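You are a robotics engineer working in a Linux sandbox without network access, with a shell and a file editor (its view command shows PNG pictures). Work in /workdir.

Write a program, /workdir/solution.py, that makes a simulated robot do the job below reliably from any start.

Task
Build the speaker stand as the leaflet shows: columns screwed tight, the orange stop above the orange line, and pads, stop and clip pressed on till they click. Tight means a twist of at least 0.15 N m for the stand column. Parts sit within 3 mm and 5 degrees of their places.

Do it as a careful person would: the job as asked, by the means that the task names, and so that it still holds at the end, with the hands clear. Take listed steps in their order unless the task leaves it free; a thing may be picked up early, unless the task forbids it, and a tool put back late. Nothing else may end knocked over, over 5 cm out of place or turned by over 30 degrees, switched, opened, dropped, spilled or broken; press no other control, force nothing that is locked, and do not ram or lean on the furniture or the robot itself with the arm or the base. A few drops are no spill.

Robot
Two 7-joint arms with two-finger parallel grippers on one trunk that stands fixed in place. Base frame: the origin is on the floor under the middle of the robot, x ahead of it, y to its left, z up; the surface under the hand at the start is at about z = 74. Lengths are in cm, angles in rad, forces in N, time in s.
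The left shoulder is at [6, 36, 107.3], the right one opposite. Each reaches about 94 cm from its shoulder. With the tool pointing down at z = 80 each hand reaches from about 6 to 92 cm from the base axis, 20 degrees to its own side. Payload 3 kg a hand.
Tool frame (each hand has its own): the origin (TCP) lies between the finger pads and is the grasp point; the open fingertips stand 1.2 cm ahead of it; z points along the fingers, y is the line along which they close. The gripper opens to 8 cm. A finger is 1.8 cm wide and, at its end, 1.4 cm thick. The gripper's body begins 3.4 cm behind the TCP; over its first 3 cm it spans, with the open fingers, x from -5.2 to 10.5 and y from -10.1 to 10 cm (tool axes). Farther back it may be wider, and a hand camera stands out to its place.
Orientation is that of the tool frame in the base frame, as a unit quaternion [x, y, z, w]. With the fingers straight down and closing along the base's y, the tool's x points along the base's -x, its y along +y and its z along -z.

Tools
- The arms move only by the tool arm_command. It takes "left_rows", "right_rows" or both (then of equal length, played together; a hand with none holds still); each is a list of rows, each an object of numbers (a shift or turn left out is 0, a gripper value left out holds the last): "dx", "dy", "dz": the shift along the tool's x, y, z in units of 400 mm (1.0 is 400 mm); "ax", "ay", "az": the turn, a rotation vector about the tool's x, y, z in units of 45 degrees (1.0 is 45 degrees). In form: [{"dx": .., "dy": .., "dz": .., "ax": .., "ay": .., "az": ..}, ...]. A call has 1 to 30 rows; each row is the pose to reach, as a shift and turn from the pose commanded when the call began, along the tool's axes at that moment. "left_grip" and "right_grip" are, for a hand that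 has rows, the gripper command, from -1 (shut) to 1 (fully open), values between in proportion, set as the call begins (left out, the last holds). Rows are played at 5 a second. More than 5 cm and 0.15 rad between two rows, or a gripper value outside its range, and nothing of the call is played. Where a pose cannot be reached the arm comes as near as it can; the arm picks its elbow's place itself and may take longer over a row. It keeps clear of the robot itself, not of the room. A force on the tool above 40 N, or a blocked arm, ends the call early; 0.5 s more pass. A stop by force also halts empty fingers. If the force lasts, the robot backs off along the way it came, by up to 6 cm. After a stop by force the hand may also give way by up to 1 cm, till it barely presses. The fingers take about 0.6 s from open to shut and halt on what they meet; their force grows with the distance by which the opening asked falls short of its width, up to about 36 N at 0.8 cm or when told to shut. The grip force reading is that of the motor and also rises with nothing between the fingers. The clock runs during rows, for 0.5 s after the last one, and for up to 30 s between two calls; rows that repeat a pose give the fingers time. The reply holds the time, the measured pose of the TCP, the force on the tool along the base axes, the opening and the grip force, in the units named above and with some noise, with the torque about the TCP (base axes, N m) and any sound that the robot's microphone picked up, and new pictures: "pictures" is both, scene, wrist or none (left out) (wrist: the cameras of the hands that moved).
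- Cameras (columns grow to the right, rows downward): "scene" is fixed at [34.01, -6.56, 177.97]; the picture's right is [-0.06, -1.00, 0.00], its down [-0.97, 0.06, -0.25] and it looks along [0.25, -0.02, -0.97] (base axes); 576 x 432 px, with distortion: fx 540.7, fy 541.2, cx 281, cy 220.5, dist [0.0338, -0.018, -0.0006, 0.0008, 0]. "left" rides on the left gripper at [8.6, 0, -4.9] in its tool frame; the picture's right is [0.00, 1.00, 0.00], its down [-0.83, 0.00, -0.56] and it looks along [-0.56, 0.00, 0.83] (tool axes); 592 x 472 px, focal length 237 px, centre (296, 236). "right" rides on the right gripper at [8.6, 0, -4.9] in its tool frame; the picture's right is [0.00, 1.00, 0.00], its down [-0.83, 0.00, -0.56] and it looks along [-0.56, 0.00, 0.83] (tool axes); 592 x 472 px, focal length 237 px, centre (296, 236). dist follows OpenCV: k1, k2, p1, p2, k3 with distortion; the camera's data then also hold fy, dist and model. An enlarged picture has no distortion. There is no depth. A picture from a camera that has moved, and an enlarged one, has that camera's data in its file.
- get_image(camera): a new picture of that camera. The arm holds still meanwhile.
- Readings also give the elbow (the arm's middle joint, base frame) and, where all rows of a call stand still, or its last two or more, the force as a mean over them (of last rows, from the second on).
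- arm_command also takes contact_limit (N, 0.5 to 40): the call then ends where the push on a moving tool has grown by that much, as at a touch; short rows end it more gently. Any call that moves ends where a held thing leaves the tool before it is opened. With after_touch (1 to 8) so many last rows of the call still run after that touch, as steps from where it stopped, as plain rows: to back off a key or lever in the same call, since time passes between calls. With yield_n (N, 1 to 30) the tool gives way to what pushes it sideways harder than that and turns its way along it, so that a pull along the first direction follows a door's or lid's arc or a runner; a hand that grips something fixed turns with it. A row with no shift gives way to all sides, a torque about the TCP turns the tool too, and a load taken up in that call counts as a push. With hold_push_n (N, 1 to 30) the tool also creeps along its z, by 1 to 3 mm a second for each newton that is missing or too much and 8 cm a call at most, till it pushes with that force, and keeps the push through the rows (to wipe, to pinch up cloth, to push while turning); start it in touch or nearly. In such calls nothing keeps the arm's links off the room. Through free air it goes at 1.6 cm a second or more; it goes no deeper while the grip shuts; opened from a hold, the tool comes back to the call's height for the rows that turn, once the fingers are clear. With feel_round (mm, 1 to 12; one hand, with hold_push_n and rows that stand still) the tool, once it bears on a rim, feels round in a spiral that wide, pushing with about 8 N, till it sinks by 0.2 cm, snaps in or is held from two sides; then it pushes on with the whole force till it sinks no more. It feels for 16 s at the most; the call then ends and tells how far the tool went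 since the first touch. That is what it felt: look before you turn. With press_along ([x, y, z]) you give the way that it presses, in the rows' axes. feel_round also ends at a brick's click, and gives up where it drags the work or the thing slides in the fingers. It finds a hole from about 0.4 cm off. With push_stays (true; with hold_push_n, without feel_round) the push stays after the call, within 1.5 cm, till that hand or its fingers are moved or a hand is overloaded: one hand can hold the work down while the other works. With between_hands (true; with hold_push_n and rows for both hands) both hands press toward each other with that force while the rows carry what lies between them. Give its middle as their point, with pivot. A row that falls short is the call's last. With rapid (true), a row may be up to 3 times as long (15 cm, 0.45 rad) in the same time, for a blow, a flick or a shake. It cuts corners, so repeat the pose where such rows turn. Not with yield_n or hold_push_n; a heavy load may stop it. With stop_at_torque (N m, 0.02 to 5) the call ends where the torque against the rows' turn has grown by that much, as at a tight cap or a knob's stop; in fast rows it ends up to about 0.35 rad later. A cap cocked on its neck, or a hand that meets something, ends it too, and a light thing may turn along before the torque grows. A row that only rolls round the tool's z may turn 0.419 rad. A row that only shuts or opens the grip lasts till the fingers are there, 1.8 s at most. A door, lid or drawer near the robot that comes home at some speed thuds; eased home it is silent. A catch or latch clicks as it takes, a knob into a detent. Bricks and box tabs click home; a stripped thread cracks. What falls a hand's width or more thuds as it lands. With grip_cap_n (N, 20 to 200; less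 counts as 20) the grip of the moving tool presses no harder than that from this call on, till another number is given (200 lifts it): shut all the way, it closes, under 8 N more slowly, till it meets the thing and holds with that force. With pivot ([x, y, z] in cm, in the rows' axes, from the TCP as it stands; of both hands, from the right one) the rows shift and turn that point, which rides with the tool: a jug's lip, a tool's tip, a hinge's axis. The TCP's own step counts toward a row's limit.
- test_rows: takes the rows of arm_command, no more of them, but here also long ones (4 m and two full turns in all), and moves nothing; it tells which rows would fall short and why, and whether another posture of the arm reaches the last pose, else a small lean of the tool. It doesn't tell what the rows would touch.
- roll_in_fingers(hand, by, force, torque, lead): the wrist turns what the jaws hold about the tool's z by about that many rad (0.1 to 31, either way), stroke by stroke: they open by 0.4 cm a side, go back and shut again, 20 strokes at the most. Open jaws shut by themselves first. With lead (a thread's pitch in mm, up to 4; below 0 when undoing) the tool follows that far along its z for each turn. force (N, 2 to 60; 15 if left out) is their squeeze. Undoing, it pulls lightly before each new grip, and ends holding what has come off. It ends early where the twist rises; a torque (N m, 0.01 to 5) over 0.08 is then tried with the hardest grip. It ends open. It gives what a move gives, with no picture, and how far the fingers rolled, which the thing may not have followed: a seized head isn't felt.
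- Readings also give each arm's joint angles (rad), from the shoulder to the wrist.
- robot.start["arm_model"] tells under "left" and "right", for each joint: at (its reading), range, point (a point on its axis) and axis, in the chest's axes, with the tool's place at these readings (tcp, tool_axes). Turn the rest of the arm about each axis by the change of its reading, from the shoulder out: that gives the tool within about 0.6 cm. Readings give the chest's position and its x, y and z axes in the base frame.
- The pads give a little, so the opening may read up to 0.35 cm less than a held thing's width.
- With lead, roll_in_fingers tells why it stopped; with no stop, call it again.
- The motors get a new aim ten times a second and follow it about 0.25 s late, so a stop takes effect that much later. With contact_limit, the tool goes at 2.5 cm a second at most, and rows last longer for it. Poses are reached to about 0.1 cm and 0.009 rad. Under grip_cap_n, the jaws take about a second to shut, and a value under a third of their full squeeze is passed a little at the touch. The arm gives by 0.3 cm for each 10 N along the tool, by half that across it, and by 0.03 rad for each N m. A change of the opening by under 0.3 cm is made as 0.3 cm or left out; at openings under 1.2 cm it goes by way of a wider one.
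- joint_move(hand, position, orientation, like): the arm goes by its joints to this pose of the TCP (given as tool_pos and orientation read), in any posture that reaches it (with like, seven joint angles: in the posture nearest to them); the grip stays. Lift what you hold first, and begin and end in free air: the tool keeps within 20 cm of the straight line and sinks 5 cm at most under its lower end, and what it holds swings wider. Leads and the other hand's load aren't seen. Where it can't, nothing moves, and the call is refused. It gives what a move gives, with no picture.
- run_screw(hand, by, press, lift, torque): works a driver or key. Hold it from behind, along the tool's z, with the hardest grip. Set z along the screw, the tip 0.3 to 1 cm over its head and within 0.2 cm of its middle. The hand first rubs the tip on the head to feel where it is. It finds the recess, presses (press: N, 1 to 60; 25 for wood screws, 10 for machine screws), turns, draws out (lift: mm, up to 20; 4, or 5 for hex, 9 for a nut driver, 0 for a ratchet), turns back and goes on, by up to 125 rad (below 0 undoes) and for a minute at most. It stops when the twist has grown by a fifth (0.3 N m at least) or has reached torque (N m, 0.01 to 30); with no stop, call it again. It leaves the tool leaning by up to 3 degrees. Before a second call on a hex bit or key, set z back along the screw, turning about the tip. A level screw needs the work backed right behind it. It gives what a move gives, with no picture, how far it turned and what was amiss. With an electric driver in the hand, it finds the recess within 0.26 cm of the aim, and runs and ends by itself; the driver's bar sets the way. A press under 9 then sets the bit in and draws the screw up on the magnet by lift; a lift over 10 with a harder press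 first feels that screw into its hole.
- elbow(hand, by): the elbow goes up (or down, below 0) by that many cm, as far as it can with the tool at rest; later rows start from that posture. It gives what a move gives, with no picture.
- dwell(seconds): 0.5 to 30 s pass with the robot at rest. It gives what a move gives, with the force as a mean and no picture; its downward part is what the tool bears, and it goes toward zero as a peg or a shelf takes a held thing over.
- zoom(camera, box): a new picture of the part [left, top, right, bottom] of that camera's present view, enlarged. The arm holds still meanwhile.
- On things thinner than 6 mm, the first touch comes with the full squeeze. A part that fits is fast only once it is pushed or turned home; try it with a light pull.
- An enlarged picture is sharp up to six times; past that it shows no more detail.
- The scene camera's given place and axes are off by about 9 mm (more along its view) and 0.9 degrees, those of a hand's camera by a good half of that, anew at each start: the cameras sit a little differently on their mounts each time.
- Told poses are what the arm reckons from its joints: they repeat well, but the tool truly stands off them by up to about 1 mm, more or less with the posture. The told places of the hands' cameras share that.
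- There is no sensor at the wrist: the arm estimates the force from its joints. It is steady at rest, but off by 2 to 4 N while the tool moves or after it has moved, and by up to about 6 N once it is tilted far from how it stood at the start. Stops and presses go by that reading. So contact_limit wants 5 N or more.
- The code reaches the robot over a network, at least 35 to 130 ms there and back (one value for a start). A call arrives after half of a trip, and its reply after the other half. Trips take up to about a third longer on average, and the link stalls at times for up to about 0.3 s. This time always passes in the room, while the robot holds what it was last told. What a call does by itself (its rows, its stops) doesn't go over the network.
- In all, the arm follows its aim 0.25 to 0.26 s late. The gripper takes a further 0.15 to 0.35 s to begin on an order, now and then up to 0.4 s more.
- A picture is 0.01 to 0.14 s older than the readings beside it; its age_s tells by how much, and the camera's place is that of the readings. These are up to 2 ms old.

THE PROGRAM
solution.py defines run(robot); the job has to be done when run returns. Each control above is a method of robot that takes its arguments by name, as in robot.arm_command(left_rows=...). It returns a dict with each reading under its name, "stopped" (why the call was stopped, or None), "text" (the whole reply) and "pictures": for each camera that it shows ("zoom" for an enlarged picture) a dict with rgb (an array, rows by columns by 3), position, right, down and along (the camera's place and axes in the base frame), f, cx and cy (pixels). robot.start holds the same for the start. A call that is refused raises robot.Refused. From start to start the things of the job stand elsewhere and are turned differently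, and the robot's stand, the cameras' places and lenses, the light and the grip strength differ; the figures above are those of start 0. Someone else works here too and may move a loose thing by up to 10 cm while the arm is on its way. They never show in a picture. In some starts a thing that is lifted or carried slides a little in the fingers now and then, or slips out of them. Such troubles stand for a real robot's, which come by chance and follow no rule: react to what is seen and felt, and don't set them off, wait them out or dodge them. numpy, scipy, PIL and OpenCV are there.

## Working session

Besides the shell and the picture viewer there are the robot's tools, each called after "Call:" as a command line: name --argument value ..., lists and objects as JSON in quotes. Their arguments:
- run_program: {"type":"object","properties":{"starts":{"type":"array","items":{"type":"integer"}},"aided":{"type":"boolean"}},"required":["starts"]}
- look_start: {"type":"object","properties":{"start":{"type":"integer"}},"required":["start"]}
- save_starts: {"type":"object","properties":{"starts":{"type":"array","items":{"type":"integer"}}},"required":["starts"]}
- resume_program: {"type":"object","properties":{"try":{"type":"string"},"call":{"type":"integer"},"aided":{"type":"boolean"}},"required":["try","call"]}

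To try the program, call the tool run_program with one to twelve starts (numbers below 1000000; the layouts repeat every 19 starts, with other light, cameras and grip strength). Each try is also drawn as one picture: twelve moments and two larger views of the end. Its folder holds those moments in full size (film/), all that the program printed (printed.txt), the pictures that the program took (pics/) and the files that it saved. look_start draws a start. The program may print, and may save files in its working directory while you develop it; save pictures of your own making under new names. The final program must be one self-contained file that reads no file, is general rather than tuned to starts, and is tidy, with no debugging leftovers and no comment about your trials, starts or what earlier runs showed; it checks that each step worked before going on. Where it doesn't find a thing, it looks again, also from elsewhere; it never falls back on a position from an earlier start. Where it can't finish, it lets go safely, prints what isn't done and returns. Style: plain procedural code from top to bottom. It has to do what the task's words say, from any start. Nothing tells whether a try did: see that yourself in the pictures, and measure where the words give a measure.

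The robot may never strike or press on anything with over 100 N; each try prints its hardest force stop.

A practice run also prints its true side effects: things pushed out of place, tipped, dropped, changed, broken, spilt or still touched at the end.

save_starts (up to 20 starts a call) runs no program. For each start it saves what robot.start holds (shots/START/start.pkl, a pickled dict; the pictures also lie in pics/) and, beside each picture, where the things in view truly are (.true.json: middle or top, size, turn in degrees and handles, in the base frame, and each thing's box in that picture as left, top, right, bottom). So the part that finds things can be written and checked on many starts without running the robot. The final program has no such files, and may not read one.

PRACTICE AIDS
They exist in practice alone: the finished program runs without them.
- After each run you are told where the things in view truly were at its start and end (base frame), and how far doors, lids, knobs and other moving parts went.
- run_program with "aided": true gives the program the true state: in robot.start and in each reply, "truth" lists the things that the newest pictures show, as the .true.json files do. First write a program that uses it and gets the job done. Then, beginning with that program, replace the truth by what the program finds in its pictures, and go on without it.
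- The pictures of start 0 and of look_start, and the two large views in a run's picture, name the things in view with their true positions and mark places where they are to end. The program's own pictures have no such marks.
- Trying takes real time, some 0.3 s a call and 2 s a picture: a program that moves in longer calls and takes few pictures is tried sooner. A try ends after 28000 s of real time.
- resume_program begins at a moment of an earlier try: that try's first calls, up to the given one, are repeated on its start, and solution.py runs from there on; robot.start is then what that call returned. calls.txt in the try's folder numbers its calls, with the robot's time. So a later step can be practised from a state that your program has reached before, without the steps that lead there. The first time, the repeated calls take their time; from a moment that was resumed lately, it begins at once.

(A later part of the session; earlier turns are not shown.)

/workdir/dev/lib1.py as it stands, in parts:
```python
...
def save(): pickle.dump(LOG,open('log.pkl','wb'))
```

```bash
cd /workdir; cmp solution.py runs/036_start150/solution.py && echo same; python3 - <<'E'
import re
s=open('dev/chk.py').read()
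new='''T={
142:"70.1,-19.7,-85|70.1,-19.6,-85|64.9,-13.3;74.4,-12.6;65.9,-26.8;75.5,-26.1|74.4,-12.6;64.8,-13.3;65.9,-26.8;75.5,-26.0|61.3,-13.6;77.8,-12.2;78.9,-25.7;62.4,-27.0|61.2,-20.4|78.3,-19.0",
143:"57.1,-15.8,-86|57.0,-15.8,-86|52.7,-22.8;62.3,-22.2;61.4,-8.8;51.9,-9.3|61.4,-8.7;51.8,-9.3;52.7,-22.8;62.3,-22.2|65.7,-22.0;64.9,-8.5;49.2,-23.1;48.3,-9.6|48.1,-16.4|65.2,-15.2",
144:"56.8,-11.1,-72|56.8,-11.1,-72|59.2,-3.1;54.4,-19.0;63.5,-15.9;50.1,-6.1|59.2,-3.2;54.3,-19.0;50.1,-6.2;63.5,-16.0|66.7,-14.9;51.0,-20.1;62.6,-2.1;46.8,-7.3|48.3,-13.9|64.6,-8.5",
145:"48.5,-9.3,-83|48.4,-9.3,-83|44.5,-16.6;54.1,-15.4;52.5,-2.0;42.9,-3.1|54.0,-15.4;44.5,-16.6;42.9,-3.2;52.4,-2.0|57.5,-15.0;41.0,-17.0;39.4,-3.6;55.8,-1.6|39.6,-10.4|56.6,-8.3",
146:"59.6,-18.8,90|59.7,-18.7,90|54.8,-11.9;64.5,-12.1;54.7,-25.5;64.4,-25.6|54.8,-12.0;54.7,-25.5;64.4,-12.1;64.3,-25.6|51.4,-11.9;51.3,-25.4;68.0,-12.1;67.9,-25.6|68.6,-18.8|51.4,-18.7",
147:"53.6,-6.0,-84|53.5,-6.0,-84|59.0,-12.2;49.5,-13.1;57.7,1.3;48.1,0.3|49.5,-13.1;59.0,-12.2;57.7,1.2;48.1,0.3|61.1,1.5;44.6,-0.1;62.5,-11.9;45.9,-13.6|44.7,-6.9|61.8,-5.1",
148:"53.1,-6.6,-74|53.1,-6.6,-74|55.8,1.3;46.6,-1.4;50.3,-14.4;59.5,-11.8|59.5,-11.7;50.3,-14.4;55.8,1.2;46.6,-1.4|43.2,-2.4;59.2,2.1;46.9,-15.4;62.9,-10.8|44.5,-9.1|61.0,-4.3",
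149:"63.8,-6.5,-83|63.8,-6.5,-83|58.3,-0.4;67.8,0.8;59.8,-13.8;69.4,-12.7|69.3,-12.7;59.8,-13.8;67.8,0.7;58.2,-0.4|54.7,-0.8;56.3,-14.3;72.8,-12.3;71.2,1.1|54.9,-7.6|71.9,-5.6",
150:"48.6,-2.0,-118|48.6,-2.0,-118|49.7,-10.3;56.0,1.7;41.2,-5.7;47.5,6.2|47.5,6.2;56.0,1.7;41.2,-5.7;49.7,-10.2|38.1,-4.1;59.0,0.1;52.7,-11.9;44.4,7.8|40.7,2.1|55.8,-5.8"}
'''
s=re.sub(r'T=\{.*?\}\n',lambda m:new,s,1,flags=re.S)
open('dev/chk2.py','w').write(s)
E
python3 dev/chk2.py; python3 - <<'E'
from PIL import Image, ImageDraw
import glob,os
fs=sorted(glob.glob('/workdir/runs/036_start149/pics/*.png'),key=lambda f:int(os.path.basename(f).split('_')[0]))[-48:]
W=Image.new('RGB',(8*230,6*184))
for i,f in enumerate(fs):
    im=Image.open(f).convert('RGB'); im.thumbnail((230,184)); ImageDraw.Draw(im).text((2,2),os.path.basename(f),fill='yellow'); W.paste(im,(i%8*230,i//8*184))
W.save('/workdir/dev/m149.png')
W=Image.new('RGB',(3*560,3*420))
for i,s in enumerate(range(142,151)):
    f=sorted(glob.glob(f'/workdir/runs/036_start{s}/film/*.png'))[-1]
    im=Image.open(f).convert('RGB').resize((560,420)); ImageDraw.Draw(im).text((2,2),str(s),fill='yellow'); W.paste(im,(i%3*560,i//3*420))
W.save('/workdir/dev/ends.png')
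E
```

```text
same
[0.  8.2 0. ] [ 0.   -8.92  0.6 ] [0.  0.  8.4] [array([6.76, 4.82, 0.  ]), array([ 6.76, -4.82,  0.  ]), array([-6.76,  4.82,  0.  ]), array([-6.76, -4.82,  0.  ])] [array([6.76, 8.31, 0.6 ]), array([ 6.76, -8.31,  0.6 ]), array([-6.76,  8.31,  0.6 ]), array([-6.76, -8.31,  0.6 ])]
142 frame/ring/col/pad/stop/clip [0.1  0.15 0.07 0.11 0.02 0.05]
143 frame/ring/col/pad/stop/clip [0.1  0.09 0.09 0.13 0.1  0.11]
144 frame/ring/col/pad/stop/clip [0.   0.1  0.06 0.11 0.03 0.03]
145 frame/ring/col/pad/stop/clip [0.1  0.08 0.11 0.13 0.05 0.04]
146 frame/ring/col/pad/stop/clip [0.14 0.11 0.08 0.11 0.11 0.03]
147 frame/ring/col/pad/stop/clip [0.1  0.11 0.11 0.11 0.03 0.09]
148 frame/ring/col/pad/stop/clip [0.   0.1  0.12 0.09 0.05 0.04]
149 frame/ring/col/pad/stop/clip [0.   0.09 0.08 0.13 0.08 0.06]
150 frame/ring/col/pad/stop/clip [0.   0.07 0.04 0.11 0.06 0.06]<stdin>:14: DeprecationWarning: 'count' is passed as positional argument
```

View /workdir/dev/m149.png

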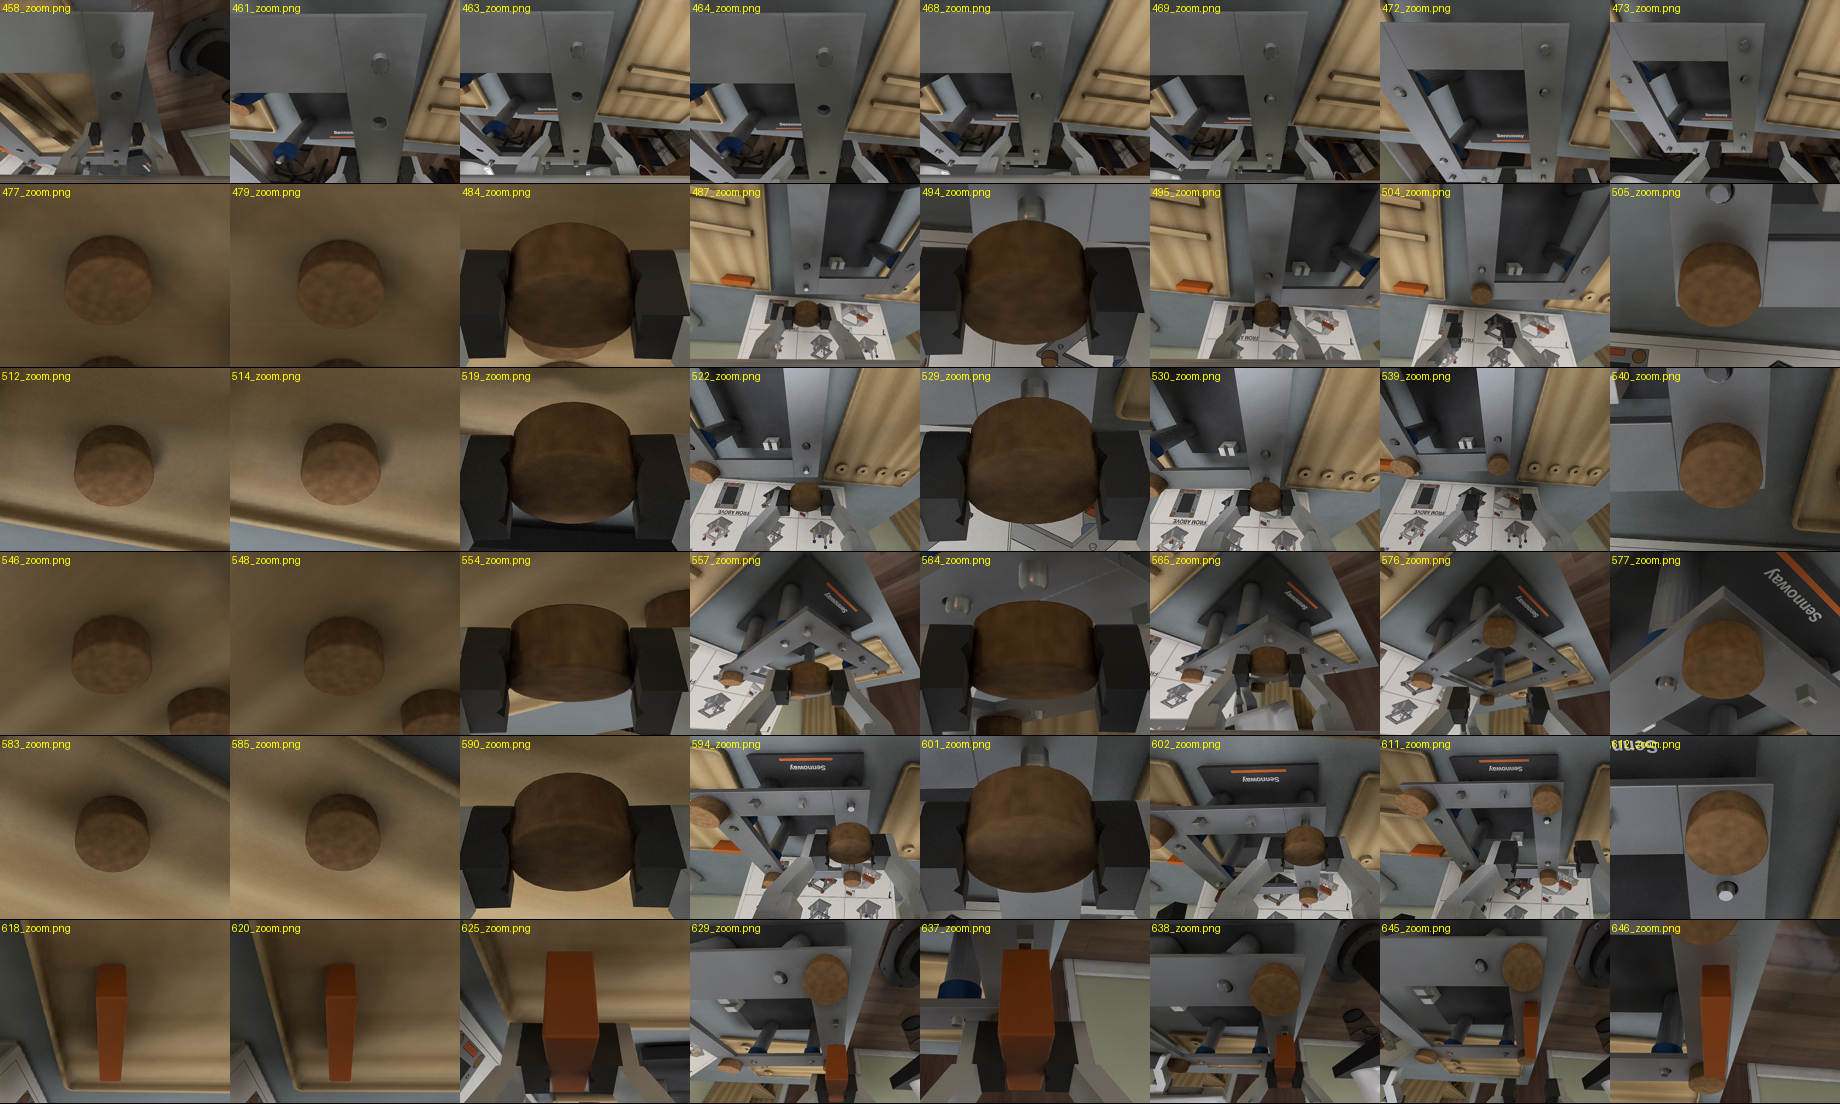

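View /workdir/dev/ends.png

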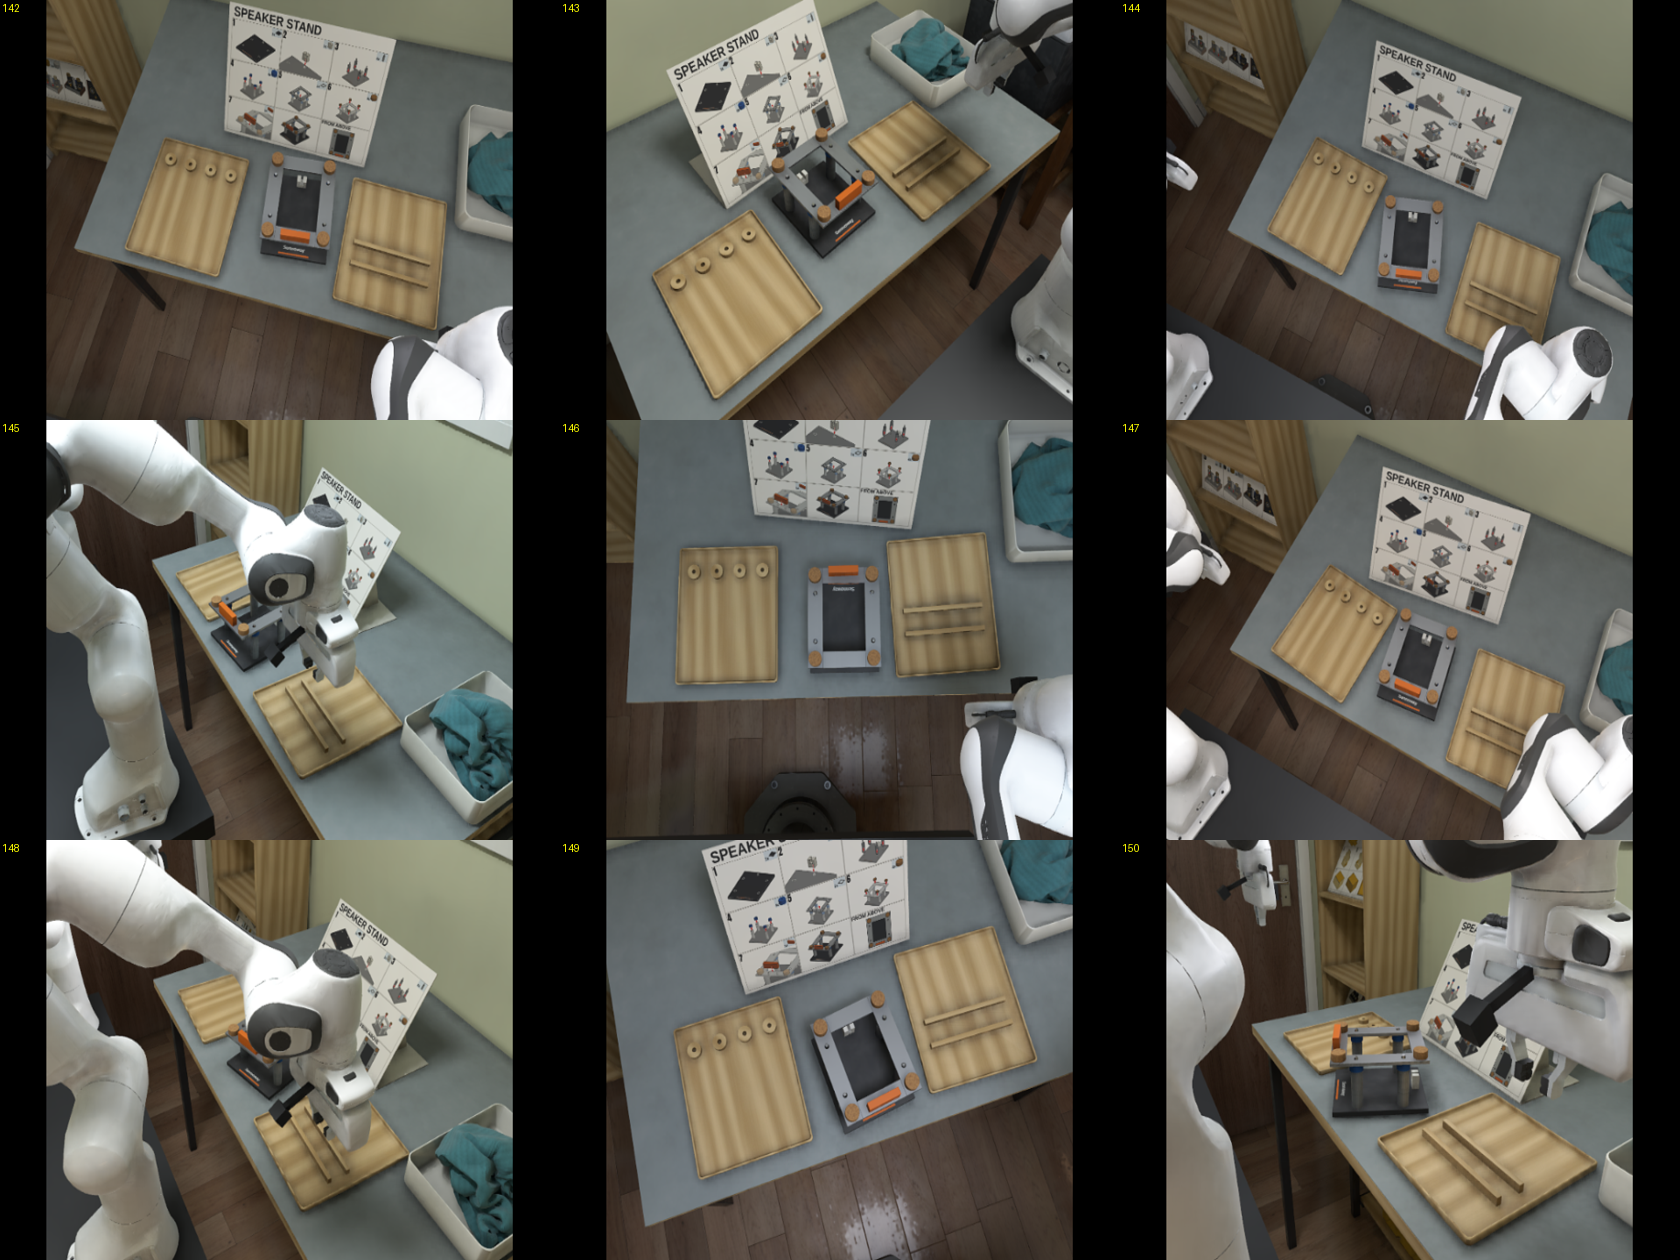

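```bash
cd /workdir; grep -rhoiE ".{0,70}snap.{0,70}" runs/*/printed.txt | sed -E 's/[-0-9.]+/N/g' | sort | uniq -c | sort -rn | head -12; awk '$1>=515 && $1<=545' runs/036_start149/calls.txt; cat dev/appendix.py | head -60
```

```text
      1 right tool went since the first touch: [N, N, N]', 'heard: snap', 'stopped in row N (right hand): it sank and bears again, or is held
      1 e left tool went since the first touch: [N, N, N]', 'heard: snap', 'it sank and bears again, or is held from two sides']
      1 N [N, N, N] [N, N, N] N N ['heard: snap']
515 1141.2 s arm_command
516 1142.6 s arm_command
517 1143.8 s arm_command
518 1145.4 s arm_command
519 1146.2 s arm_command
520 1146.3 s zoom
521 1146.5 s zoom
522 1147.6 s arm_command
523 1148.4 s arm_command
524 1149.2 s arm_command
525 1151.2 s arm_command
526 1154.4 s arm_command
527 1157.4 s arm_command
528 1160.4 s arm_command
529 1161.6 s arm_command
530 1163.2 s arm_command
531 1164.4 s arm_command
532 1164.5 s zoom
533 1164.8 s zoom
534 1168.6 s arm_command
535 1171.8 s arm_command
536 1174.8 s arm_command
537 1176.0 s arm_command
538 1177.4 s arm_command
539 1177.5 s zoom
540 1178.4 s arm_command
541 1178.4 s zoom
542 1179.3 s arm_command
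543 1182.3 s arm_command
544 1183.3 s arm_command
545 1184.3 s arm_command


# ================= development appendix
import builtins, pickle, time, traceback
_F=open('out.txt','w'); _D=dict(clock=0,truth=[],n=0,views=[],t0=time.time(),calls=0)
_NAMES={'stand base plate':'plate','top frame':'frame','stand column':'column','damper ring':'ring','cork pad':'pad','front stop':'stop','cable clip':'clip'}
_MID={'plate':-0.3,'frame':0.7,'column':4.25,'ring':0.7,'pad':0.7,'stop':1.3,'clip':1.4}
def _log(*a): builtins.print(f"{_D['clock']:6.1f} #{_D['calls']}",*a,file=_F,flush=True)
def print(*a): _log('PRINT',*a); builtins.print(f"[{_D['clock']:.0f}]",*a)
def _r(v,n=2): return np.round(v,n).tolist()
def _err(t):
    ts=[x for x in _D['truth'] if _NAMES.get(x['name'])==t['kind']]
    if not ts: return ''
    c=t['place']+t['axes'][:,2]*_MID[t['kind']]; x=min(ts,key=lambda x:np.linalg.norm(c-x['centre']))
    y='' if t['kind'] in ROUND else f" dyaw {np.degrees(wrap(heading(t['axes'][:,0])-np.radians(x['yaw']),np.pi if t['kind'] in SIZES else 2*np.pi)):.1f}"
    return f"err {_r(c-x['centre'])}{y} tilt {np.degrees(np.arccos(min(1,t['axes'][2,2]))):.1f}/{x['tilt']}"
def _yt(axes): return f"yaw {np.degrees(wrap(heading(axes[:,1])-np.pi/2)):.0f} tilt {np.arctan2(axes[2,0],-axes[2,2]):.2f}"
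class _Robot:
    def __init__(s,r): s.r=r; s.start=r.start; s.Refused=r.Refused
    def __getattr__(s,name):
        def f(**k):
            r=getattr(s.r,name)(**k); _D['clock']=r.get('clock',_D['clock']); _D['calls']+=1
            if name=='zoom': _D['truth']=r.get('truth',[]); _D['rgb']=r['pictures']['zoom']['rgb']; return r
            h=k.get('hand') or ('left' if 'left_rows' in k else 'right')
            ex=[l.split('; the comm')[0].split('hand): ')[-1][:150] for l in r['text'].split('\n') if not l.startswith(('left_','right_','chest','clock')) and 'joints allow' not in l]
            opt={a:b for a,b in k.items() if not a.endswith('_rows') and a not in('press_along','hand')}
            _log('      .',h[0],len(k.get(h+'_rows',[])),opt or '',r[h+'_tool_pos'],_yt(Rotation.from_quat(r[h+'_orientation']).as_matrix()),'F',r[h+'_contact_force'],'o',r[h+'_opening'],ex or '')
            return r
        return f
def _wrap(name,after=None,before=None):
    f=globals()[name]
    def g(*a,**k):
        if before: before(*a,**k)
        try: r=f(*a,**k)
        except Exception:
            if after and name in('locate','locate_load'): after(None,*a,**k)
            raise
        if after: after(r,*a,**k)
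        return r
    globals()[name]=g
def _keep(view,tag,things):
    v={k:x for k,x in view.items() if k not in('image','screens')}
    v.update(jpg=cv2.imencode('.jpg',_D['rgb'],[1,95])[1],tag=tag,clock=_D['clock'],truth=_D['truth'],screens=[{k:t[k] for k in('kind','place','axes')} for t in view['screens']],
             things=[{k:t.get(k) for k in('kind','place','axes','share')} for t in things],shapes={k:SHAPES[k] for k in('plate','frame')},world=[dict(t) for t in THINGS])
    _D['views'].append(v); return len(_D['views'])-1
def _look(r,*a,**k): _D['view']=r
_wrap('look',_look)
def _recheck(r,view,t,*a,**k): _log('   see',t['kind'],f"v{_keep(view,'see',[r,t])} share {r['share']:.2f} moved {_r(r['place']-t['place'])}",_err(r))
_wrap('recheck',_recheck)
def _scan(r,view,kind,middle,reach,toppled):
    top=[]
    for t in sorted(r,key=lambda t:-t['share']):
        if t['share']>0.2 and all(np.linalg.norm(middle_of(t)-middle_of(o))>1 for o in top): top.append(t)
    top=top[:6 if kind in ROUND else 3]
    _log('  scan',kind,f"v{_keep(view,'scan',top)} n={len(r)}",' | '.join(f"{t['share']:.2f} {_r(t['place'],1)} {_err(t)}" for t in top))
    _D['views'][-1]['args']=(kind,middle,reach,toppled)
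_wrap('scan',_scan)
def _fit(r,view,kind,place,axes,*a,**k):
    _D.setdefault('fits',[]).append(r[2])
    if kind=='pegs': _log('   pegs',f"v{_keep(view,'pegs',[dict(kind=kind,place=r[0],axes=r[1],share=r[2])])} {r[2]:.2f}")
```

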